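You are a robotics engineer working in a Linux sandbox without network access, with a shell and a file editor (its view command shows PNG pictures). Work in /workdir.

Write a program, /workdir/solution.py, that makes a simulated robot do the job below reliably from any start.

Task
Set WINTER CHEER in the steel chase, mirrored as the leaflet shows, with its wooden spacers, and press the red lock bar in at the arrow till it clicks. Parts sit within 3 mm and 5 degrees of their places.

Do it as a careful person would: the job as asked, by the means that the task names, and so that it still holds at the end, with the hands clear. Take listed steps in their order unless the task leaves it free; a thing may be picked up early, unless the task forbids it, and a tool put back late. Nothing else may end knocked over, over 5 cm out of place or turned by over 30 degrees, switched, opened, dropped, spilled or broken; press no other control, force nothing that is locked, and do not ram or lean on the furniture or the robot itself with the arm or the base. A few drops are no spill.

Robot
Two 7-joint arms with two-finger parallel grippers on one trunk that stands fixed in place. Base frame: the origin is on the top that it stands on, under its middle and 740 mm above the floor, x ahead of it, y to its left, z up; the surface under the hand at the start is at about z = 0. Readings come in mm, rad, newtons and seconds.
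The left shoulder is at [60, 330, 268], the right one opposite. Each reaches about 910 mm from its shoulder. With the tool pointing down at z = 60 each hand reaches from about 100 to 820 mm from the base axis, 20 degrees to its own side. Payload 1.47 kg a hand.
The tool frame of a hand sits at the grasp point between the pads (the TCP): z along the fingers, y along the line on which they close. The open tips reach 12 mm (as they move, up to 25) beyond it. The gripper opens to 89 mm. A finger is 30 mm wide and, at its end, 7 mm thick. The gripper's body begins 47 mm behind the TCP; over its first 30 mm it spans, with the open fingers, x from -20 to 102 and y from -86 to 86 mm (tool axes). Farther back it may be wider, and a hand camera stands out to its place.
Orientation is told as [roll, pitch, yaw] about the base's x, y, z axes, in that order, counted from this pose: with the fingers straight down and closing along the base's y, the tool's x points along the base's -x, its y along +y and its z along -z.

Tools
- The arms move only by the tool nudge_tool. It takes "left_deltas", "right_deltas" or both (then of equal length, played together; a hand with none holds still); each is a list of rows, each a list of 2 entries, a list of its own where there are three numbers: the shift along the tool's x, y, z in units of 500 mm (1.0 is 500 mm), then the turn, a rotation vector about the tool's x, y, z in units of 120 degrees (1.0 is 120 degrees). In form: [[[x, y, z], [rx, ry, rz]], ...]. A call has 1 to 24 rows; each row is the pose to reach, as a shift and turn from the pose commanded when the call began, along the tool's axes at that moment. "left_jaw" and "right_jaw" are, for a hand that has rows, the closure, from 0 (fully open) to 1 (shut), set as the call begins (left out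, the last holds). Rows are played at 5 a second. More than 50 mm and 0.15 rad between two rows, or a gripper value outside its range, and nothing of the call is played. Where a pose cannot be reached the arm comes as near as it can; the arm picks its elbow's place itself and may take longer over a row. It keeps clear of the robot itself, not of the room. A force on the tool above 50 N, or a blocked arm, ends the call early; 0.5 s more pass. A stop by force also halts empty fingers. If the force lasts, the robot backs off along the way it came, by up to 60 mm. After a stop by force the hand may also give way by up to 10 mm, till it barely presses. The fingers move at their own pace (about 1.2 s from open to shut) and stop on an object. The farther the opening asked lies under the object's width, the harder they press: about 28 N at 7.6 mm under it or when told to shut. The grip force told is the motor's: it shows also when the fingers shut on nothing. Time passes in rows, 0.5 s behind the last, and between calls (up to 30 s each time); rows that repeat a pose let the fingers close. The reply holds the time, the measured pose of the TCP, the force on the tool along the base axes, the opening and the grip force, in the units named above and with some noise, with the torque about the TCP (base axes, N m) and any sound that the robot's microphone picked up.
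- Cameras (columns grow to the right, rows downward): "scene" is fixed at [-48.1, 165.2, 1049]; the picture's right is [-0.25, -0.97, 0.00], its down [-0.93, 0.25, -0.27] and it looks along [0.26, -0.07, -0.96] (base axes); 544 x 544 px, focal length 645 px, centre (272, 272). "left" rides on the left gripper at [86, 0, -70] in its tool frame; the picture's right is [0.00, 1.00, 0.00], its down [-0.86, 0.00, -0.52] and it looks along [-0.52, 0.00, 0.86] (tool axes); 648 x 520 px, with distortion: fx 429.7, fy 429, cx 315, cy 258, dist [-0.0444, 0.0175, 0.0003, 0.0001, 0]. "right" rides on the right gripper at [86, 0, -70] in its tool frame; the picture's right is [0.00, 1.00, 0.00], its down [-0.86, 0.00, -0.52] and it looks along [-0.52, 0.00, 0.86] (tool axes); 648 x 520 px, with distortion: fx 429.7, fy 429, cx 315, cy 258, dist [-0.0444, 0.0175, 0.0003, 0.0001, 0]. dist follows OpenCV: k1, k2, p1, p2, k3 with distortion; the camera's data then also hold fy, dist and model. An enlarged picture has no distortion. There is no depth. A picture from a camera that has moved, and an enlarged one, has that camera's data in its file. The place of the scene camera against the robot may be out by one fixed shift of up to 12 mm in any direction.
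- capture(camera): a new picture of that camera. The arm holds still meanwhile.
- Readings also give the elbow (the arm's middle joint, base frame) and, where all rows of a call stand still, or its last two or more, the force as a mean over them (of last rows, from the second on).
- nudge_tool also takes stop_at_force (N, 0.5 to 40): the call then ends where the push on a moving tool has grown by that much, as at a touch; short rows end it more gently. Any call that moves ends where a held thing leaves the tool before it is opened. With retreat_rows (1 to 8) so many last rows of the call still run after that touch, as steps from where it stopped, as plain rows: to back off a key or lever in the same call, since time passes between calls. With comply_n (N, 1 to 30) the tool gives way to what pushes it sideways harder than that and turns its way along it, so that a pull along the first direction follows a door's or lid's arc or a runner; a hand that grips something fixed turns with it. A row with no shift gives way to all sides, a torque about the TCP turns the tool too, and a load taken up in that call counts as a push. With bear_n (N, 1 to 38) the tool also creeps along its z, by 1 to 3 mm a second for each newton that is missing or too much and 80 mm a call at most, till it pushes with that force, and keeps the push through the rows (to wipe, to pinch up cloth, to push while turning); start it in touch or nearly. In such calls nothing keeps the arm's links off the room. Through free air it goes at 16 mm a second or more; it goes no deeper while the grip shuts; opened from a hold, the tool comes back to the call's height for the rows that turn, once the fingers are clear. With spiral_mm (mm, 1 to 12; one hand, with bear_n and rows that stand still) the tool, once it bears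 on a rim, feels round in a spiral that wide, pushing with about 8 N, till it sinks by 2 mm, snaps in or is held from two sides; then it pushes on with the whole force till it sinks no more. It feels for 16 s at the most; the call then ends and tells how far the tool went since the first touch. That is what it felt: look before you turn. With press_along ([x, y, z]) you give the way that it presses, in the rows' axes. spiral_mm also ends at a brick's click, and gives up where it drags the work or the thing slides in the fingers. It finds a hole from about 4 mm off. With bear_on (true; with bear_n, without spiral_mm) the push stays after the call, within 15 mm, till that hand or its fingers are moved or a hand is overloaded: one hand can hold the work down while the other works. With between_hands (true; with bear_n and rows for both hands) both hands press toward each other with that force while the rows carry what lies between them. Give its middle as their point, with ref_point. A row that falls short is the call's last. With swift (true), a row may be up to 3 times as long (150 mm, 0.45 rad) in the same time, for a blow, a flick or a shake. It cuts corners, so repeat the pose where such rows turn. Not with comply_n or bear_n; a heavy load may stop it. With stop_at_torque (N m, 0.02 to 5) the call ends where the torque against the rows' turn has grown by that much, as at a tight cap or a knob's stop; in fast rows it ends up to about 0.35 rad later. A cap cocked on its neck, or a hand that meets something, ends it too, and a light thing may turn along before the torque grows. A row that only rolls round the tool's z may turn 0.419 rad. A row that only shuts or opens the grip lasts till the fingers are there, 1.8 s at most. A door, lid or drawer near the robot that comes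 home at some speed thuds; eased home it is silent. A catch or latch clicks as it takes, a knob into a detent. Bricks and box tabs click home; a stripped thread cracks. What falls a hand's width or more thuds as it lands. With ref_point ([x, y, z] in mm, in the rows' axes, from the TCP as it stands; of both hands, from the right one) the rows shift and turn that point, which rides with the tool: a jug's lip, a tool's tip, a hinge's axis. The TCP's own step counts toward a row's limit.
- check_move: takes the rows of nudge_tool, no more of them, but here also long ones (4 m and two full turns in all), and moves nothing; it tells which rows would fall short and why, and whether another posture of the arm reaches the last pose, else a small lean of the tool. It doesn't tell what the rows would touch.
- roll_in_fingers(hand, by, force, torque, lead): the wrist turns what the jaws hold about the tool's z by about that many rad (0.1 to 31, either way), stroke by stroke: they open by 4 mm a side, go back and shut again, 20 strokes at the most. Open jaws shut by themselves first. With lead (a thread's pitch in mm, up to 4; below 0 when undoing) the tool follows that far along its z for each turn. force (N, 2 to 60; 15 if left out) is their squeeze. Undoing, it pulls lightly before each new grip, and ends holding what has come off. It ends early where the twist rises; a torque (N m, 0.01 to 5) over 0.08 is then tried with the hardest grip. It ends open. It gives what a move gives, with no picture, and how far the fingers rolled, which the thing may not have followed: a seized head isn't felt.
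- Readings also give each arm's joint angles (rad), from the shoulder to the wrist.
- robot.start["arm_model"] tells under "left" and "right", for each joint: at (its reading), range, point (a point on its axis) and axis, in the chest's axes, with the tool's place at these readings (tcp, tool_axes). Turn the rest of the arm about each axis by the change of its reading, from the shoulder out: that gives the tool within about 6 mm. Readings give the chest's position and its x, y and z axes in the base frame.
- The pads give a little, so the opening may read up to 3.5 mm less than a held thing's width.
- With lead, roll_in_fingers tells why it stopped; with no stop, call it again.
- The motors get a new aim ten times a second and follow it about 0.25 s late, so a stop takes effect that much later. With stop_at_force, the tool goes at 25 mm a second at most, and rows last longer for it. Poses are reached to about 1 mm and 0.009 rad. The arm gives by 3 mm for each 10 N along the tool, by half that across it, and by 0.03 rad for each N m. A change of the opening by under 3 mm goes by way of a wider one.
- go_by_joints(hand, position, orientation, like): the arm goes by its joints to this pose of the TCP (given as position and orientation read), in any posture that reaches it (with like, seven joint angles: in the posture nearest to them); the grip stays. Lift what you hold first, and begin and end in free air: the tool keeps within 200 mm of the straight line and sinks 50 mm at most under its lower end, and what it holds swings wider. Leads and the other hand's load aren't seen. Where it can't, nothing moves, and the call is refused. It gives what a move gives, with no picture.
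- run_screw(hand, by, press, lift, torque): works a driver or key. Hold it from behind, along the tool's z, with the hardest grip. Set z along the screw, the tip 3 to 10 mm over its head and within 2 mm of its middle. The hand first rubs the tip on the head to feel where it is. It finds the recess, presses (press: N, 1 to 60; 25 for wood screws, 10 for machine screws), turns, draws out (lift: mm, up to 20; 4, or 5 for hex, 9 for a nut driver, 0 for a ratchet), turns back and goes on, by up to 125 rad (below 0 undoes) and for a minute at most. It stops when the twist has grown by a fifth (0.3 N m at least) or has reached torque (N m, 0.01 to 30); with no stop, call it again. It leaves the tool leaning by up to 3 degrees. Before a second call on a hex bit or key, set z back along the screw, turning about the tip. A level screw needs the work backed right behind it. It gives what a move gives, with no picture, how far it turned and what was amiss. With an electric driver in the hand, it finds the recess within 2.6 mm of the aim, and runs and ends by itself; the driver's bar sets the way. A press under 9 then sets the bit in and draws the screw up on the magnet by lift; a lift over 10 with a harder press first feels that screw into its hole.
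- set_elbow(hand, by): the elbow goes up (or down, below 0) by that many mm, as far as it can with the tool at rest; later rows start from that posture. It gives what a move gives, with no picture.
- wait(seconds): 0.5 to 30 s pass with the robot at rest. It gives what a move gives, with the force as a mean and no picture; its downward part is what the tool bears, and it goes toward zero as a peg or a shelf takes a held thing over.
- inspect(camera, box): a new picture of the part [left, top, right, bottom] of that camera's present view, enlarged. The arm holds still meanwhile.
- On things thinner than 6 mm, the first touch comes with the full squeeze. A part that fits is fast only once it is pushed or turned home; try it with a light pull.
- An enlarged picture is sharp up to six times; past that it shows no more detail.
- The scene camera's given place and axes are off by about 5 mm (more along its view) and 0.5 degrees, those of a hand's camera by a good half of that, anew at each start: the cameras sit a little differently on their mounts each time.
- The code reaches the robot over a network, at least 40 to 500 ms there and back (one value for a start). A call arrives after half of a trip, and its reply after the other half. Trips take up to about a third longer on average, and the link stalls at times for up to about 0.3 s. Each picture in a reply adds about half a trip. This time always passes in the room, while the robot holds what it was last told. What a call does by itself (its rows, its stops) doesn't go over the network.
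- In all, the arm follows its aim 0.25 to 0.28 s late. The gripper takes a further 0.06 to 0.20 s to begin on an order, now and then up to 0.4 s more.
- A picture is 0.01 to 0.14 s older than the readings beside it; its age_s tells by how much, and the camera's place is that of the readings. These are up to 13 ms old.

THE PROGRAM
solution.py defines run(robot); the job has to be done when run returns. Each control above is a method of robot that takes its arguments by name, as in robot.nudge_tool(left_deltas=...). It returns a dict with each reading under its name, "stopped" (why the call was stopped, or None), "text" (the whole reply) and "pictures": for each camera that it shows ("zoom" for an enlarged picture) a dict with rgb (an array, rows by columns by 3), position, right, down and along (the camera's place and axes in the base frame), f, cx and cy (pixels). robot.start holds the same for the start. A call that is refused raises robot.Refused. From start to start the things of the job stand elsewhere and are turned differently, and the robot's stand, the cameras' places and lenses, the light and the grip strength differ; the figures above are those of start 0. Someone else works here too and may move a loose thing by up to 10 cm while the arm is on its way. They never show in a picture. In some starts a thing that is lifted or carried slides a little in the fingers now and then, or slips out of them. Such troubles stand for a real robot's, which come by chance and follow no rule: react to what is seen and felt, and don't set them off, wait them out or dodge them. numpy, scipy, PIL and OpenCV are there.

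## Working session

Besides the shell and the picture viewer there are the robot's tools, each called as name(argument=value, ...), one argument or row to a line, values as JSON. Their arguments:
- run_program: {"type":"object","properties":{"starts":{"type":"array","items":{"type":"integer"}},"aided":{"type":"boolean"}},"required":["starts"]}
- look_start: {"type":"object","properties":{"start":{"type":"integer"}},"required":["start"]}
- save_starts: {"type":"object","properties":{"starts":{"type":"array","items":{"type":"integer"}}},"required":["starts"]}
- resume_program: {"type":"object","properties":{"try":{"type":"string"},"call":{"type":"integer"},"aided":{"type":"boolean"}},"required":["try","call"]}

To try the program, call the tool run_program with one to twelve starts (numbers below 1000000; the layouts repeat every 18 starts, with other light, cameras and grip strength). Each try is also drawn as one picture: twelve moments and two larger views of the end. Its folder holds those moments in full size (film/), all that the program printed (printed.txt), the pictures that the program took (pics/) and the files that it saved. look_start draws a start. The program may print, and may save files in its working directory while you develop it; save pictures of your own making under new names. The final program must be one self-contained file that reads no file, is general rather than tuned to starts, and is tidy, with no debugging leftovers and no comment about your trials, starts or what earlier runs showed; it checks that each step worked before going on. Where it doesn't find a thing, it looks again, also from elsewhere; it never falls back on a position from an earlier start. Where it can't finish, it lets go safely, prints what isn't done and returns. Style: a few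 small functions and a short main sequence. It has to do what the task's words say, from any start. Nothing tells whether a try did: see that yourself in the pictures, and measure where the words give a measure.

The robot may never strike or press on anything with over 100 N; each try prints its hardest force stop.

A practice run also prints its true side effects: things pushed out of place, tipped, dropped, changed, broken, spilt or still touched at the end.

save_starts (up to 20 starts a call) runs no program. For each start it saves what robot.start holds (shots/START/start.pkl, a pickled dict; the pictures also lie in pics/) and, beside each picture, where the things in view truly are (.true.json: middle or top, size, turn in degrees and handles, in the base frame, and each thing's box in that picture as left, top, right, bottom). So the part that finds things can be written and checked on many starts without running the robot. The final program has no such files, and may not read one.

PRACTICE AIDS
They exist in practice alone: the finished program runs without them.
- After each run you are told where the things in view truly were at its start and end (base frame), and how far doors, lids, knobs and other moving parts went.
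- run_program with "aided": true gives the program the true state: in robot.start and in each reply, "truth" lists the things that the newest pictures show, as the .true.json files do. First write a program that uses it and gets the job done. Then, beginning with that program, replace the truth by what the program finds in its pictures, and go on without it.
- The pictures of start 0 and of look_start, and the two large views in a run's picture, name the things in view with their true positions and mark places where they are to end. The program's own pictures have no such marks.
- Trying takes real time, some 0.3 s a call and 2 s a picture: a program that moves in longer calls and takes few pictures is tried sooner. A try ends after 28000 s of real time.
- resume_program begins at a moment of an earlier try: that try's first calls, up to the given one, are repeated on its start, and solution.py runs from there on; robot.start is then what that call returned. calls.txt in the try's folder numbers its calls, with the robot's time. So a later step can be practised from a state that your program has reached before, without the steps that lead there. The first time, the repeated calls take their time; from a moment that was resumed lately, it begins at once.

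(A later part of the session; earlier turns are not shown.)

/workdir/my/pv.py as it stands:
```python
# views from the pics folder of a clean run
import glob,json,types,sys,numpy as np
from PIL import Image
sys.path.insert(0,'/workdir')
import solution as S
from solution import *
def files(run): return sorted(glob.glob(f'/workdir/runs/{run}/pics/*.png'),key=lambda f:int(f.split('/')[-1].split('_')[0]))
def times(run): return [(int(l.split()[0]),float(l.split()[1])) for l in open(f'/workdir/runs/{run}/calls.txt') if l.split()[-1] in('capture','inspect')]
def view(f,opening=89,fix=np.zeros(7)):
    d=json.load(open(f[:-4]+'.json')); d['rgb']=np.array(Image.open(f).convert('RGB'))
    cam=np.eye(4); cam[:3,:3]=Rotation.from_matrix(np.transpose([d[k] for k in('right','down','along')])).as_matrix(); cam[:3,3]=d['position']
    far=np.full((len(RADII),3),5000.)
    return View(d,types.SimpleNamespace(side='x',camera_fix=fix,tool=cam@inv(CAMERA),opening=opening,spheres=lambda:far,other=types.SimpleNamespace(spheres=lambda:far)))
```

```bash
cd /workdir; ls; wc -l src/*; cat src/h_job.py
```

```text
my
pics
runs
shots
solution.py
src
src_v1
src_v2
start0
   103 src/a_head.py
   186 src/b_shapes.py
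     2 src/build.sh
   282 src/c_arm.py
   229 src/d_view.py
   367 src/e_find.py
   194 src/f_plan.py
   145 src/g_hand.py
   319 src/h_job.py
     2 src/mk.sh
     3 src/mkc.sh
     2 src/strip.sh
    27 src/x_chaos.py
     7 src/x_find.py
    14 src/x_probe.py
    33 src/x_refuse.py
    34 src/x_shapes.py
    33 src/x_survey.py
    28 src/z_debug.py
  2010 total
# ---------------------------------------------------------------- setting the type

def row(shapes, y):
    """Places, in the chase's frame, of shapes set side by side from the end opposite the arrow."""
    ends = POCKET[X] - np.cumsum([shape.size[X] + 0.1 for shape in shapes])
    return [Part(shape, shift(end + shape.size[X] / 2, y, FLOOR)) for shape, end in zip(shapes, ends)]


SLOTS = (row([BAR], 0) + row([LETTERS[name] for name in "WINTER"], 30.2)
         + row([SPACER, *(LETTERS[name] for name in "CHEER"), SPACER], -30.2)
         + [Part(LOCK, shift(0.3 - POCKET[X], 0, FLOOR))])
NEEDED = [slot.shape for slot in SLOTS]
TRIES = 16  # for each slot
PATIENCE = 5400  # seconds for the whole job
SLACK = np.array([14, 8])  # gaps along and across a row that later parts close as they are set


def the_chase(bench):
    look_for(bench, [CHASE])
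    return bench.known(CHASE)[0]


def sits_in(part, chase, slot, slack):
    """Whether a part is the right one for a slot and sits within the allowed distance and angle."""
    offset = inv(chase.pose @ slot.pose) @ part.pose
    error = untwist(offset @ turn(Z, np.pi) if part.shape.symmetric and offset[X, X] < 0 else offset)
    error[:2] -= np.clip(error[:2], -slack, slack)
    return part.shape is slot.shape and norm(error[:3]) < 2.7 and norm(error[3:]) < np.radians(4.5)


def movable(bench):
    return [part for part in bench.loose if part.shape.upright in NEEDED]


def on_chase(bench):
    """The loose parts that lie in the chase or on it."""
    to_chase, half = inv(the_chase(bench).pose), CHASE.size[:2] / 2 - 2
    return [part for part in movable(bench) if (abs(apply(to_chase, part.outline)[:, :2]) < half).all(1).any()]


def strays(bench):
    """The parts on the chase that are in no slot of theirs."""
    return [part for part in on_chase(bench) if not any(sits_in(part, the_chase(bench), slot, SLACK) for slot in SLOTS)]


def measure_chase(bench, view):
    """Fit the chase anew; the parts that are set go with it."""
    chase = the_chase(bench)
    found = fit(view, chase, (9, 9, 3, 0.03, 0.03, 0.3), (6, 4, 2.5, 1.6, 1, 0.7), bench.beside(chase))
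    found = level_out(bench, view, found, bench.beside(chase))
    log('chase', pp(found), 'change', ps(inv(chase.pose) @ found.pose), versus(None, found))  #DEBUG
    if found.support < 0.55:
        bench.forget(chase)
        raise Trouble("the chase is not where it was")
    chase.pose = found.pose
    bench.placed = [Part(slot.shape, chase.pose @ slot.pose) for slot in SLOTS[:len(bench.placed)]]
    return chase


def check_slots(bench, slack):
    """Look into the chase, from several sides if need be. Gives the numbers of the slots whose part is not right."""
    doubtful = set(range(len(bench.placed)))
    for yaws in (range(8), (0, 1, 7), (3, 4, 5), (1, 2, 3), (5, 6, 7)):
        chase = the_chase(bench)
        tools = [aim(chase.top, 240, yaw_of(chase.pose) + k * np.pi / 4, 0.3) @ shift(x=-35) for k in yaws]
        if not (arm := go_to_one(bench.arms, tools)):
            continue
        view = arm.picture()
        measure_chase(bench, view)
        for number in sorted(doubtful):
            part = bench.placed[number]
            others = bench.beside(part)
            found = best_of(fit(view, part, LYING, reaches, others) for reaches in (NEAR, FAR))
            if found.score < SURE:
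                shifted = match(view, part.shape, part.pose @ shift(-SLACK[X] / 2), SLACK[Y], others=others)
                found = fit(view, shifted, others=others)
            log('slot', found.shape.name, ps(inv(part.pose) @ found.pose), found.likeness, found.support, versus(arm, found))  #DEBUG
            if found.score > SURE and sits_in(found, chase, SLOTS[number], slack):
                part.pose = found.pose
                doubtful.remove(number)
        if not doubtful:
            break
    return sorted(doubtful)


def review_chase(bench):
    """Take back into the loose parts all that follows a slot which is not right, unless a stray part may hide it."""
    wrong = check_slots(bench, SLACK * (1, len(bench.placed) < len(SLOTS) - 2))
    if wrong and not strays(bench):
        log('WRONG', wrong)  #DEBUG
        bench.dropped.update(SLOTS[number].shape for number in wrong)
        bench.loose += [part for number, part in enumerate(bench.placed) if number > wrong[0] and number not in wrong]
        bench.focus = bench.placed[wrong[0]].top
        del bench.placed[wrong[0]:]


def find_missing(bench):
    """If something has gone missing, look round once for the parts that are still to be set."""
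    if bench.focus is not None:
        with contextlib.suppress(Trouble):
            look_for(bench, NEEDED[len(bench.placed):], rounds=1)
        bench.focus = None


def within_reach(bench, pose):
    """Whether the hands get to all open slots of the chase if it has this pose."""
    for slot in SLOTS[len(bench.placed):]:
        entry = pose @ slot.pose @ shift(-6, 6 * np.sign(slot.pose[Y, 3]), -FLOOR)
        if not any(reach(arm, entry @ grip.pose, grip.width + 8)
                   for arm in bench.arms for grip, *_ in setting_grips(slot.shape)):
            return False
    return True


def plan_slide(bench, chase):
    """The shortest free way to draw the chase, by its rim, to where the hands get to its slots; or None."""
    width = CHASE.size[X] / 2 - POCKET[X]
    grips = [[grip_at(x, y, FLOOR + 2, yaw + bool(x) * np.pi / 2, width)] for yaw in (0, np.pi)
             for x, y in (POCKET + width / 2) * [(1, 0), (-1, 0), (0, 1), (0, -1)]]
    options = list(pick_options(bench, chase, grips))
    obstacles = [bench.room] + [part for part in bench.loose if part is not chase]
    for length, angle in grid(range(20, 121, 10), np.radians(range(0, 360, 20))):
        way = np.linspace(0, length * turn(Z, angle)[:3, X], int(length / 10) + 1)
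        swept = np.concatenate([chase.outline + step for step in way[1:]])
        ends = [shift(*step) @ chase.pose for step in way[-2:]]
        ahead = [plan for plan in options if way[1] @ (chase.pose @ plan.grip.pose - chase.pose)[:3, 3] > 0]
        if all(thing.distance(swept).min() > 8 for thing in obstacles) and all(within_reach(bench, end) for end in ends):
            if plan := cheapest(with_target(plan, ends[1]) for plan in ahead):
                return plan
    return None


def slide_chase(plan):
    """Draw the chase to its target, with the leading side raised so that it passes the mat's edge."""
    arm, chase, raised = plan.arm, plan.part, shift(z=3.5)
    start, end = chase.pose @ plan.grip.pose, plan.target @ plan.grip.pose
    log('SLIDE', arm.side, ps(chase.pose), ps(plan.target), ps(plan.grip.pose))  #DEBUG
    arm.set_opening(plan.opening)
    arm.travel(plan.joints)
    if arm.move(start, row_length=3, stop_at_force=TOUCH):
        arm.set_opening(plan.grip.width - 10)
    if is_held(plan):
        arm.move(raised @ start, rest=2)
        arm.move(raised @ end, row_length=3, stop_at_force=3 * TOUCH)
        arm.move(inv(raised) @ arm.commanded)
        chase.pose = shift(*(arm.tool - start)[:2, 3]) @ chase.pose
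    let_go(plan)


def way_in(bench, plan, slot):
    """Offsets from the slot by which the held part goes down beside its neighbours and then closes up to them."""
    if slot.shape is BAR:
        return [(-3, -0.4, 11), (-3, -0.4, 1), (-0.4, -0.4, 1)]
    to_chase = inv(the_chase(bench).pose)
    gap = max([0] + [other.pose[X, 3] - (to_chase @ part.pose)[X, 3] for part, other in zip(bench.placed, SLOTS)
                     if slot.shape is LOCK or other.pose[Y, 3] == slot.pose[Y, 3]])
    if slot.shape is LOCK:
        return [(-5 - gap, 0, 26), (-5 - gap, 0, 10), (0.6, 0, 10), (0.2, 0, 9), (0.2, 0, 3.5)]
    side = np.sign(slot.pose[Y, 3])
    outward = side * (3.5 + max((side * apply(to_chase, bench.placed[0].corners)[:, Y]).max() - BAR.size[Y] / 2, 0))
    tips = apply(inv(plan.hold), finger_points(plan.grip.width, plan.grip.width))[:, Z].min()
    low = np.clip(OVER_BAR + 1.4 * (side > 0) - tips, 0.7, 4.3)  # beside the first row, a touch would drag the bar
    home = min(0.4, POCKET[X] - slot.corners[:, X].max() - 1.4)  # let go at the wall, it would tip off the bevel
    behind = max(-4 - gap, 3 - POCKET[X] - slot.corners[:, X].min())
    return [(-6 - gap, outward, 26), (-6 - gap, outward, 11), (behind, 0, 10), (behind, 0, low), (home, 0, low)]


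def lower_into(bench, plan, slot):
    """Lower the held part into its slot and let it go."""
    part, chase, place = plan.part, the_chase(bench), plan.target
    view = carry(plan, place @ shift(*way_in(bench, plan, slot)[0][:2], -FLOOR))
    seen = fit(view, chase, (0.5, 0.5, 0.2, 0.004, 0.004, 0.004), NEAR, [*bench.beside(chase), part])
    log('chase near', pp(seen), ps(inv(chase.pose) @ seen.pose))  #DEBUG
    if seen.support < 0.6:
        raise Trouble("the chase is not where it was")
    inside = False
    for _ in range(5):
        all(ease_to(plan, place @ shift(*offset)) for offset in way_in(bench, plan, slot)[-1 if inside else 0:])
        find_in_hand(plan)
        along, _, height, *tilt = untwist(inv(place) @ part.pose)
        log('at', ps(inv(place) @ part.pose))  #DEBUG
        closed_up = inside or (along > -2.5 and np.linalg.norm(tilt) < 0.04)
        inside = height < RIM - FLOOR - 1.3
        if inside and closed_up:
            let_go(plan)
            bench.placed.append(part)
            return
        if not inside:
            plan.arm.move(shift(z=26 - height) @ plan.arm.tool, row_length=7)
            find_in_hand(plan)
    if bench.placed:  # the part before it may have toppled into the slot
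        bench.lose(bench.placed.pop())
    raise Trouble(f"the {part.shape.name} does not go in")


def plan_next(bench, slot):
    """What to move for the slot's sake: a part that lies in its way, or the part that belongs there."""
    place = the_chase(bench).pose @ slot.pose
    low, high = slot.shape.boxes[0] + [(-5, 2, 2), (-2, -2, 12)]
    room = apply(place, grid(*[np.linspace(a, b, 2 + int((b - a) / 5)) for a, b in zip(low, high)]))
    grip = setting_grips(slot.shape)[0][-1]
    room = np.r_[room, apply(place @ shift(z=4) @ grip.pose, finger_points(grip.width, grip.width + 7))]
    in_way = [part for part in movable(bench)
              if part in strays(bench) or part.distance(room).min() < 10 * isinstance(part.shape, Fallen)]
    parts = sorted(in_way, key=lambda part: (part.shape is slot.shape, -part.top[Z])) or bench.known(slot.shape)
    direct = len(in_way) < 2 and plan_direct(bench, [part for part in parts if part.shape is slot.shape], place)
    if direct:
        return direct, True
    others = [other for other in movable(bench) + bench.placed[-1:] if other not in parts]
    gaps = {other: other.distance(parts[0].outline).min() for other in others}
    crowd = on_chase(bench) + bench.placed[-1:] if in_way else []
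    neighbours = [other for other in sorted(gaps, key=gaps.get) if gaps[other] < 12 or other in crowd]
    return plan_aside(bench, parts + neighbours, place), False


def advance(bench):
    """Make one move toward filling the next slot."""
    slot, chase = SLOTS[len(bench.placed)], the_chase(bench)
    look_for(bench, [slot.shape])
    for part in bench.loose:
        if sits_in(part, chase, slot, SLACK):
            bench.loose.remove(part)
            bench.placed.append(part)
            return
    if not within_reach(bench, chase.pose) and (plan := plan_slide(bench, chase)):
        return slide_chase(plan)
    plan, direct = plan_next(bench, slot)
    if plan.part in bench.placed:
        bench.loose.append(bench.placed.pop())
    tool = plan.part.pose @ plan.grip.pose
    log('PLAN', pp(plan.part), plan.arm.side, ps(plan.grip.pose), plan.cost, 'direct' if direct else ps(plan.target))  #DEBUG
    try:
        pick_up(bench, plan)
        if direct:
            lower_into(bench, plan, slot)
        else:
            put_down(bench, plan)
    except Trouble:
        log('TROUBLE', __import__('sys').exc_info()[1])  #DEBUG
        bench.failed += [(plan.arm, tool)] * (GRIP_TRIES if "out of reach" in plan.arm.reply["text"] else 1)
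        bench.doubt(plan.part)
        recover(bench, plan)
        raise


def set_type(bench):
    """Fill the slots in their order, checking the chase before each move."""
    tries, reason = collections.Counter(), "it does not stay in its place"
    while (number := len(bench.placed)) < len(SLOTS):
        tries[number] += 1
        if tries[number] > TRIES or max(arm.reply["clock"] for arm in bench.arms) > PATIENCE:
            raise Trouble(reason)
        try:
            find_missing(bench)
            review_chase(bench)
            find_missing(bench)
            advance(bench)
        except Trouble as trouble:
            log('TROUBLE2', trouble)  #DEBUG
            reason = str(trouble)
            tries[number] += 4 * isinstance(trouble, NotFound)


def press_lock(bench):
    """Press the lock bar down with shut fingers until it clicks home."""
    lock = the_chase(bench).pose @ SLOTS[-1].pose
    tools = [lock @ grip_at(7, 0, LOCK.size[Z] + RISE, yaw, 0).pose for yaw in (np.pi / 2, -np.pi / 2)]
    if not (arm := go_to_one(bench.arms, tools, opening=0)):
        raise Trouble("no arm reaches the lock bar")
    home, clicked = shift(z=-RISE) @ arm.commanded, False
    arm.move(shift(z=10) @ home, stop_at_force=TOUCH)
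    for force in (5, 10, 20):
        arm.move(shift(z=-7) @ home, row_length=0.8, stop_at_force=force)
        clicked = re.search("heard:.*(snap|click)", arm.reply["text"])
        if clicked:
            break
    height = arm.tool[Z, 3] - home[Z, 3]
    log('pressed', bool(clicked), height)  #DEBUG
    arm.move(shift(z=RISE) @ home)
    if not clicked and height > 1.5:
        raise Trouble("the lock bar does not click home")


def survey(bench):
    """Find the room's limits and all the parts, and calibrate the hand cameras."""
    insist(measure_room, bench)
    with contextlib.suppress(Trouble):
        look_for(bench, [CHASE, *NEEDED, *set(LETTERS.values()) - set(NEEDED)], rounds=2)
    for arm in bench.arms:
        insist(calibrate_camera, bench, arm)


def final_check(bench):
    if wrong := check_slots(bench, slack=0):
        raise Trouble("not seen in place: " + ", ".join(SLOTS[number].shape.name for number in wrong))


def insist(step, *arguments):
    """Take a step, up to three times."""
    for _ in range(2):
        with contextlib.suppress(Trouble):
            return step(*arguments)
    return step(*arguments)


def run(robot):
    bench = Bench(robot)
    try:
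        survey(bench)
        pickle.dump((vars(bench.room), [(p.shape.name, p.pose) for p in bench.loose], [a.camera_fix for a in bench.arms]), open('bench.pkl', 'wb'))  #DEBUG
        set_type(bench)
        insist(press_lock, bench)
        final_check(bench)
    except Trouble as trouble:
        left = ", ".join(slot.shape.name for slot in SLOTS[len(bench.placed):])
        print(f"Not done: {trouble}." + (f" Still to be set and locked: {left}." if left else ""))
    for arm in bench.arms:
        with contextlib.suppress(Trouble):
            arm.park()
```

```bash
cd /workdir; cat src/e_find.py; cat my/t45.py
```

```text
# ---------------------------------------------------------------- finding things

SURE = 0.72  # the score from which a part is taken to be there


class Bench:
    """The arms, and what is known of the things before them."""

    def __init__(self, robot):
        self.room = Room()
        self.arms = left, right = [Arm(robot, side, self.room) for side in SHOULDERS]
        left.other, right.other = right, left
        self.loose, self.placed = [], []
        self.focus = None  # where something last went missing
        self.dropped = set()  # shapes that may lie in any way
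        self.taken_spots = []  # where a part met something unknown as it was put down
        self.failed = []  # arms and tool poses that did not lead to a grip

    def known(self, shape):
        return [part for part in self.loose if part.shape.upright is shape]

    def forget(self, part):
        self.loose, self.focus = [other for other in self.loose if other is not part], part.top

    def lose(self, part):
        """Forget a part that may now lie in any way."""
        self.dropped.add(part.shape.upright)
        self.forget(part)

    def doubt(self, part):
        """Count a miss against a loose part. It is sought anew if it may not lie as was thought."""
        part.misses += 1
        if part in self.loose and (part.misses > 1 or part.shape.upright in self.dropped):
            self.lose(part)

    def note(self, part):
        """Add a loose part, in place of whatever was thought to lie there."""
        kept = [other for other in self.loose if other.shape is CHASE or other.distance(part.middle) > -3]
        self.loose = [other for other in kept if other is not part] + [part]

    def beside(self, part):
        return [other for other in self.loose + self.placed if other is not part]

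    def ground(self, points):
        """Height of the table, the mat or the chase's floor under points."""
        height = self.room.ground(points)
        for chase in self.known(CHASE):
            local = apply(inv(chase.pose), points) * (1, 1, 0) + (0, 0, FLOOR)
            inside = (abs(local[..., :2]) < POCKET + 4).all(-1)
            height = np.where(inside, apply(chase.pose, local)[..., Z].round(), height)
        return height


def aim(point, distance, yaw, lean):
    """The tool pose that puts a point in the middle of the hand's picture."""
    camera = turn(Z, yaw) @ turn(Y, lean) @ DOWN @ CAMERA
    camera[:3, 3] = point - distance * camera[:3, Z]
    return camera @ inv(CAMERA)


def go_to_one(arms, tools, opening=FULL_OPENING):
    """Bring an arm to whichever of the tool poses is the easiest to reach. Gives that arm, or None."""
    options = [(arm.best_posture([tool], opening, arm.joints), arm) for arm in arms for tool in tools]
    for (_, joints), arm in sorted((option for option in options if option[0]), key=lambda option: option[0][0])[:4]:
        with contextlib.suppress(Trouble):
            arm.travel(joints)
            arm.nudge(np.zeros(6), opening=opening)
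            return arm
    return None


def plan_lookouts(bench, cells):
    """Arms and postures high above the table, each with how well it sees these cells."""
    offset = RANDOM.uniform(-25, 25, 3)
    for arm, x, y, yaw in itertools.product(bench.arms, (130, 270, 410), (-150, 0, 160, 320), range(4)):
        y = SHOULDERS[arm.side][Y] - y * np.sign(SHOULDERS[arm.side][Y])
        tool = aim(offset + (x, y, 400), 0, yaw * np.pi / 2, 0.35)
        if found := arm.best_posture([tool], FULL_OPENING):
            cost, joints = found
            own, other = arm_spheres(arm.side, joints, FULL_OPENING), arm_spheres(arm.other.side, PARKED, FULL_OPENING)
            yield arm, joints, in_sight(tool @ CAMERA, np.r_[own, other], cells) / (1 + cost / 10)


def tour(bench, beyond_wall=0):
    """Go from lookout to lookout, first round the focus, until all the table has been in sight."""
    for yaw in (0, 2, -2) if bench.focus is not None else ():
        tools = [aim(bench.focus, distance, yaw + swing, 0.3) @ shift(x=-35)
                 for distance in (250, 320) for swing in (-0.7, 0, 0.7)]
        if arm := go_to_one(bench.arms, tools):
            yield arm
    cells = grid(np.arange(0, 620, 25), np.arange(bench.room.wall[Y, 3] - beyond_wall, 470, 25), [20])
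    lookouts, unseen, last = list(plan_lookouts(bench, cells)), np.ones(len(cells)), None
    while lookouts:
        gains = [sight @ unseen * (1.4 if arm is last else 1) for arm, _, sight in lookouts]
        if max(gains) < 1:
            return
        last, joints, sight = lookouts.pop(np.argmax(gains))
        try:
            last.travel(joints)
        except Trouble:
            continue
        unseen[sight > 0] = 0
        last.set_opening(FULL_OPENING)
        yield last


def find_border(wood, points, outward, guess, reach, swing):
    """Contrast and pose, near the guess, of an outline that has bare wood on its outer side only."""
    shifts, found = grid(*[np.arange(-r, r + 1, 3) for r in reach]), []
    for yaw in np.arange(-swing, swing + 0.001, 0.01):
        pose = guess @ turn(Z, yaw)
        sides = [apply(pose, points + step * np.array(outward))[:, :2] + shifts[:, None] for step in (4, -4)]
        contrast = np.subtract(*[sample(wood, side[..., ::-1] / 2 + len(wood) / 2).mean(1) for side in sides])
        found.append((contrast.max(), shift(*shifts[contrast.argmax()]) @ pose))
    return max(found, key=lambda entry: entry[0])


def measure_room(bench):
    """Look round until the mat and the leaflet's foot stand out from the wooden table."""
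    cells = grid(np.arange(-800, 800, 2), np.arange(-800, 800, 2), [0])
    total, count = np.zeros((2, len(cells)), np.float32)
    rim = prism_edges(rectangle(-MAT_SIZE / 2, MAT_SIZE / 2), 0, 0, 20)
    foot = np.r_[grid([0], np.linspace(-205, 205, 42), [0]), grid(range(2, 14, 2), (-210, 210), [0])]
    foot_outward = [(-1, 0, 0)] * 42 + [(0, -1, 0), (0, 1, 0)] * 6
    wall_foot = grid(range(-150, 151, 10), [0], [0])
    for arm in itertools.islice(tour(bench, beyond_wall=150), 7):
        view = arm.picture()
        seen = view.shows(cells) & (norm(cells - view.eye) < 1.6 * view.eye[Z])
        warmth = ndimage.map_coordinates(view.colour(WOOD, 0.9), view.pixels(cells[seen]).T[::-1], order=0)
        total[seen] += np.tanh((warmth - np.percentile(warmth, 90) + 0.3) / 0.1)
        count[seen] += 1
    wood = cv2.GaussianBlur((total / np.maximum(count, 1)).reshape(800, 800), (0, 0), 1.5)
    mat_contrast, mat = find_border(wood, rim[:, 0], rim[:, 2], shift(340, -30), (130, 220), 0.2)
    foot_contrast, leaflet = find_border(wood, foot, foot_outward, mat @ shift(175), (90, 90), 0.15)
    wall_contrast, wall = find_border(wood, wall_foot, (0, 1, 0), mat @ shift(y=-530), (0, 90), 0)
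    log('room', mat_contrast, ps(mat), foot_contrast, ps(inv(mat) @ leaflet), wall_contrast, ps(inv(mat) @ wall))  #DEBUG
    if min(mat_contrast, foot_contrast) < 0.7:
        raise Trouble("the mat and the leaflet were not made out")
    bench.room.mat, bench.room.leaflet, bench.room.leaflet_half = mat, leaflet, 216
    bench.room.wall = wall if wall_contrast > 1 else mat @ shift(y=-525)


def spots(view, colour=RED):
    """Places that have more of a colour than their surroundings, the clearest first. All upright parts are reddish."""
    shrink = min(1.1 / view.scale(view.point(view.centre, 20)), 1)
    red = cv2.resize(view.colour(colour, 1.35), None, fx=shrink, fy=shrink, interpolation=cv2.INTER_AREA)
    levels = np.uint8(np.clip((red - np.median(red)) * 200 + 60, 0, 255))
    excess = cv2.GaussianBlur(np.maximum(np.float32(levels) - cv2.medianBlur(levels, 75), 0) / 200, (0, 0), 5)
    peaks = (excess == ndimage.maximum_filter(excess, 21)) & (excess > 0.035)
    pixels = np.argwhere(peaks)[np.argsort(-excess[peaks]), ::-1]
    return view.point((pixels + 0.5) / shrink - 0.5, 19)


def search(view, shape, point, reach, anchor=0.0):
    """The best fit of a shape that stands, turned any way, within reach of a point (by a spot anchor along its x)."""
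    step = 1.3 + shape.size.max() / 70
    yaws = np.arange(0, np.pi if shape.symmetric else 2 * np.pi, 3.5 * step / shape.size.max())
    rough = [match(view, shape, flat(*point, yaw) @ shift(-anchor), reach, step) for yaw in yaws]
    return fit(view, best_of(rough), RESTING, FAR)


def ink_likeness(view, part):
    """How well the ink of a letter agrees with the picture, point by point."""
    face = grid(*[np.linspace(-r, r, round(r / 0.3)) for r in part.shape.size[:2] / 2 - 1.5], [LETTER_HEIGHT])
    rays = face - apply(inv(part.pose), view.eye)
    depths = np.linspace(0, LETTER_HEIGHT - LETTER_BODY, 3)
    ink = [part.shape.inked(face - rays / rays[:, 2:] * depth) for depth in depths]
    tan = sample(view.colour(TAN, blur_for(0.3 * view.scale(part.top))), view.pixels(apply(part.pose, face))[None])[0]
    low, high = np.percentile(tan, (30, 96))
    tan = np.clip((tan - low) / (high - low + 1e-6), 0.15, 0.6)
    return -np.corrcoef(tan, 0.4 * ink[0] + 0.6 * np.any(ink, 0))[0, 1] if np.ptp(tan) else 0


def read_letter(view, part):
    """The letter, and its way up, that fits best where a letter was found."""
    turns = [turn(Z, k * np.pi / 2) for k in range(0, 4, 1 if part.shape.size[X] > 35 else 2)]
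    rivals = [shape for shape in LETTERS.values() if abs(shape.size[X] - part.shape.size[X]) < 5]
    fits = [fit(view, Part(shape, part.pose @ way), reaches=reaches)
            for shape in rivals for way in turns for reaches in (NEAR, FAR)]
    log('read', *[(p.shape.name, round(float(ink_likeness(view, p)), 2), round(float(p.score), 2)) for p in sorted(fits, key=lambda p: -ink_likeness(view, p))[:3]])  #DEBUG
    return max(fits, key=lambda letter: ink_likeness(view, letter) + letter.score / 2)


def read_part(view, part):
    """Settle which letter a part is, or on which side the lock bar has its tab."""
    if part.shape is LOCK:
        ways = [part.pose, part.pose @ shift(LOCK.boxes[0, 1, X]) @ turn(Z, np.pi)]
        return best_of(fit(view, Part(LOCK, pose), reaches=NEAR) for pose in ways)
    return read_letter(view, part) if isinstance(part.shape, Letter) else part


def level_out(bench, view, part, others):
    """The part lying flat on the mat, on the table or in the chase, if that fits the picture about as well."""
    ground = (bench.room if part.shape is CHASE else bench).ground(part.corners)
    if np.ptp(ground) or abs(ground[0] - part.pose[Z, 3]) > 4:
        return part
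    level = fit(view, Part(part.shape, flat(*part.top[:2], ground[0], yaw_of(part.pose))), others=others)
    return level if level.score > part.score - 0.04 else part


def zoom_on(arm, view, point, half):
    """An enlarged picture of a square of that half width round a point."""
    size = PICTURE / PICTURE[1] * np.clip(half * view.scale(point), 44, 259)
    centre = np.clip(view.pixels(point), size, PICTURE - size)
    return arm.picture([*centre - size, *centre + size])


def identify(bench, arm, view, spot):
    """The part that makes a spot in a view, or None."""
    foot = np.r_[spot[:2], bench.ground(spot)]
    for shape, reach, anchor in ((CHASE, 9, ARROW[:, X].mean()), (LOCK, 48, 0), (BAR, 75, 0)):
        if not any(part.shape.upright is shape for part in bench.beside(None)):
            part = read_part(view, search(view, shape, foot, reach, anchor))
            log('big', pp(part))  #DEBUG
            if part.score > SURE and part.likeness > 0.7:
                return part
    close = zoom_on(arm, view, spot, 55)
    fits = [search(close, shape, foot, 12) for shape in (SPACER, *LETTERS.values())]
    log('small', spot, *[pp(p) for p in sorted(fits, key=lambda p: -p.score)[:2]])  #DEBUG
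    part = best_of(fits)
    if part.shape is LETTERS["I"]:  # it may be one stroke of a wider letter
        part = best_of([part, *(search(close, shape, part.pose[:3, 3], 14) for shape in LETTERS.values())])
    part = read_part(close, part)
    return part if part.score > SURE else None


def scan(bench, arm, view, held=()):
    """Bring the list of loose parts up to date with a view. Gives the new finds that need a closer look first."""
    found, doubtful = spots(view), []
    for part in list(bench.loose):
        in_view = in_sight(view.camera, view.robot, part.corners).all()
        plain = part.shape is not CHASE and part.shape.upright not in bench.dropped
        if plain and in_view and not (part.distance(found) < 9).any() and fit(view, part, RESTING, FAR).score < 0.6:
            log('gone', pp(part))  #DEBUG
            bench.loose.remove(part)
    clear = in_sight(view.camera, view.robot, found) & view.shows(found, held)
    for spot in found[clear & (bench.room.distance(found) > 3)]:
        new = all(part.distance(spot) > 9 for part in bench.beside(None) + doubtful)
        if new and (part := identify(bench, arm, view, spot)):
            log('found', pp(part), versus(arm, part))  #DEBUG
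            if part.shape in bench.dropped and not (isinstance(part.shape, Letter) and part.score > 0.88):
                doubtful.append(part)
            else:
                bench.note(part)
    return doubtful


def views_round(bench, part):
    """Close pictures of a part from its four sides, as far as the arms get there."""
    for quarter in range(4):
        yaws = yaw_of(part.pose) + quarter * np.pi / 2 + np.array([-0.4, 0.4])
        if arm := go_to_one(bench.arms, [aim(part.top, 170, yaw, lean) for yaw in yaws for lean in (-0.2, 0)]):
            yield arm.picture()


def bare_share(views, part):
    """How much of a fallen letter's +x side is bare wood, as against ink."""
    width, length, height = part.shape.size
    along, across = np.linspace(-0.4, 0.4, 15) * length, np.linspace(0.15, 0.85, 9)
    view = max(views, key=lambda view: apply(inv(part.pose), view.eye)[X])
    side, top = [sample(view.colour(OCHRE, 0.9), view.pixels(apply(part.pose, points))[None]) for points in
                 (grid([width / 2], along, across * height), grid((across - 0.5) * width, along, [height]))]
    log('ink', np.percentile(side, (10, 50, 90)), np.percentile(top, (10, 50, 90)))  #DEBUG
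    return (side > np.median(top) - 0.1).mean() if apply(inv(part.pose), view.eye)[X] > 50 else 0.7


def height_above_ground(bench, part):
    return (part.corners[:, Z] - bench.ground(part.corners)).min()


def is_borne(bench, part):
    """Whether a part rests on the ground or on other parts, rather than in the air."""
    propped = any(other.distance(part.outline).min() < 4 for other in bench.beside(None))
    return propped or height_above_ground(bench, part) < 6


def examine(bench, view, part):
    """Work out from several sides what lies, and how, where a view showed a dropped part; None if nothing does."""
    views = list(views_round(bench, part)) or [view]
    ray = (part.middle - view.eye) / norm(part.middle - view.eye)
    poses = [shift(*ray * depth) @ part.pose for depth in range(-30, 46, 3)]
    pose = max(poses, key=lambda pose: sum(match(each, part.shape, pose).likeness for each in views))
    part = fit(views[0], Part(part.shape, pose), TUMBLED, (6, *FAR), more_views=views[1:])
    upright, others, middle = part.shape.upright, bench.beside(None), part.pose @ shift(*part.shape.boxes[0].mean(0))
    rivals = [Part(shape, middle @ turn(Z, quarter * np.pi / 2) @ shift(*-shape.boxes[0].mean(0)))
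              for shape in (upright, *fallen_shapes(upright)) for quarter in range(2 if shape.symmetric else 4)]
    rivals += [search(views[0], shape, (*part.middle[:2], bench.ground(part.middle)), 14) for shape in LETTERS.values()]
    fits = [fit(views[0], rival, TUMBLED, FAR, others, views[1:]) for rival in rivals]
    part = best_of(each if height_above_ground(bench, each) > -6 else Part(each.shape, each.pose) for each in fits)
    log('examined', len(views), *[pp(p) for p in sorted(fits, key=lambda p: -p.score)[:2]], versus(None, part))  #DEBUG
    plausible = (len(views) > 2 or is_borne(bench, part)) and all(other.distance(part.middle) > 2 for other in others)
    if part.score < SURE - 0.05 or not plausible:
        return None
    ways = [replace(part, pose=part.pose @ turn(Z, yaw)) for yaw in (0, np.pi)]
    return min(ways, key=lambda way: bare_share(views, way)) if part.shape.colour == OCHRE else part


def find_dropped(bench, view, upright):
    """Search a view for a part that may lie on any face, on the table or on other things."""
    others, fits = bench.beside(None), []
    for shape in (upright, *fallen_shapes(upright)):
        found = spots(view, OCHRE if shape.colour == OCHRE else RED)
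        for spot in found[view.shows(found) & (bench.room.distance(found) > 3)][:30]:
            piled = any(part.distance(spot) < 20 for part in others)
            for height in bench.ground(spot) + np.array([0, 11, 22] if piled else [0]):
                x, y, _ = view.point(view.pixels(spot), height + shape.size[Z])
                fits.append(search(view, shape, (x, y, height), shape.size.max() / 2 - 6))
    fits = [part for part in fits if all(other.distance(part.middle) > 2 for other in others)]
    fits = [relocate(view, part) for part in sorted(fits, key=lambda part: -part.score)[:12]]
    log('dropped?', *[pp(p) for p in sorted(fits, key=lambda part: -part.score)[:4]])  #DEBUG
    while fits and (guess := best_of(fits)).score > SURE:
        if part := examine(bench, view, guess):
            return bench.note(part)
        fits = [other for other in fits if not guess.covers(view.eye, other.middle[None], beyond=True)]


def reread_doubles(bench):
    """Read from close by the letters of which there seem to be several, for one of them may be another."""
    for part in [part for part in bench.loose if isinstance(part.shape, Letter) and len(bench.known(part.shape)) > 1]:
        for view in itertools.islice(views_round(bench, part), 1):
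            if (letter := read_letter(view, relocate(view, part))).score > SURE:
                bench.note(letter)


def look_for(bench, shapes, rounds=3):
    """Look round until all these shapes are known to lie somewhere."""
    def missing():
        return {shape for shape in shapes if len(bench.known(shape)) < shapes.count(shape)}

    for attempt in range(rounds):
        if attempt == 1 and missing():
            reread_doubles(bench)
        if attempt == 2 and missing():
            bench.loose = [part for part in bench.loose if not isinstance(part.shape, Letter)]
        lookouts = tour(bench)
        while missing() and (arm := next(lookouts, None)):
            view = arm.picture()
            for guess in scan(bench, arm, view):
                if part := examine(bench, view, guess):
                    bench.note(part)
            for shape in missing() & bench.dropped:
                find_dropped(bench, view, shape)
    if missing():
        raise NotFound("not found: " + ", ".join(shape.name for shape in missing()))


def calibrate_camera(bench, arm):
    """Learn how a camera sits on its mount by looking at one letter from all round."""
    letters = [part for part in bench.loose if isinstance(part.shape, Letter) and part.shape.size[X] > 20
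               and (abs(apply(inv(bench.room.mat), part.top)[:2]) < MAT_SIZE / 2 - 15).all()]
    if not letters:
        raise Trouble("no letter lies flat on the mat")
    letter = min(letters, key=lambda part: (part.misses, norm(part.top - (330, SHOULDERS[arm.side][Y] / 3, 0))))
    stands = (-2, 150, 0), (-1, 150, 0), (-1, 250, 0.45), (0, 150, 0), (1, 180, -0.25), (1, 150, 0)
    views = []
    for quarter, distance, lean in stands:
        if go_to_one([arm], [aim(letter.top, distance, quarter * np.pi / 2 + yaw, lean) for yaw in (-0.4, 0, 0.4)]):
            views.append(arm.picture([*CENTRE - PICTURE / 4, *CENTRE + PICTURE / 4]))
    start = Part(letter.shape, flat(*letter.pose[:2, 3], 0, yaw_of(letter.pose)))
    fix, agreement = calibrate(views, start) if len(views) > 3 else (None, 0)
    log('calibrated', arm.side, len(views), None if fix is None else fix * (1, 1, 1, 1e3, 1e3, 1e3, 100), agreement, pp(start), versus(arm, start))  #DEBUG
    if agreement < SURE:
        letter.misses += 1
        raise Trouble(f"the {arm.side} camera's pictures do not agree")
    arm.camera_fix = fix


from pv import *
from t31 import bench_of
import solution as S
S.log=print
run='027_start148'; F=files(run); T=times(run); F=F[len(F)-len(T):]
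K=np.array((1,1,1,1e3,1e3,1e3,100))
fl=np.array([-1.64,-5.03,-0.53,2.09,2.3,-2.88,0.32])/K; fr=np.array([2.24,1.21,-0.89,-0.69,2.11,1.81,0.15])/K
def V(i,side=None):
    r=(side or F[i]).endswith('right.png'); v=view(F[i]); v.tool=shift(*((0,0,0) if r else (1.3,2.7,0)))@v.tool; v.correct(fr if r else fl); return v
b=bench_of(4); ch=Part(CHASE,flat(312,-9,0,-np.pi/2)); b.loose=[ch,Part(LOCK,flat(441,14,0,np.pi))]; b.placed=[Part(s.shape,ch.pose@s.pose) for s in SLOTS[:13]]
for i in (213,230): measure_chase(b,V(i))
b.dropped={SPACER,LETTERS['E']}
v=V(230); sp=spots(v); print([(apply(inv(ch.pose),s).round(),round(min(p.distance(s) for p in b.beside(None)),1)) for s in sp[:8]], SLOTS[13].pose[:3,3])
g=Part(SPACER,ch.pose@SLOTS[13].pose@shift(1,1))
for idx in ((232,233,234,235),(236,237,238,239),(240,241,242,243)):
    S.views_round=lambda bench,part:(V(i) for i in idx)
    p=S.examine(b,V(230),g); print(p and (ps(inv(ch.pose@SLOTS[13].pose)@p.pose),sits_in(p,ch,SLOTS[13],SLACK)))
for i in (230,213,232,233,234,235): print(pp(fit(V(i),g,LYING,NEAR,b.beside(None))))
```

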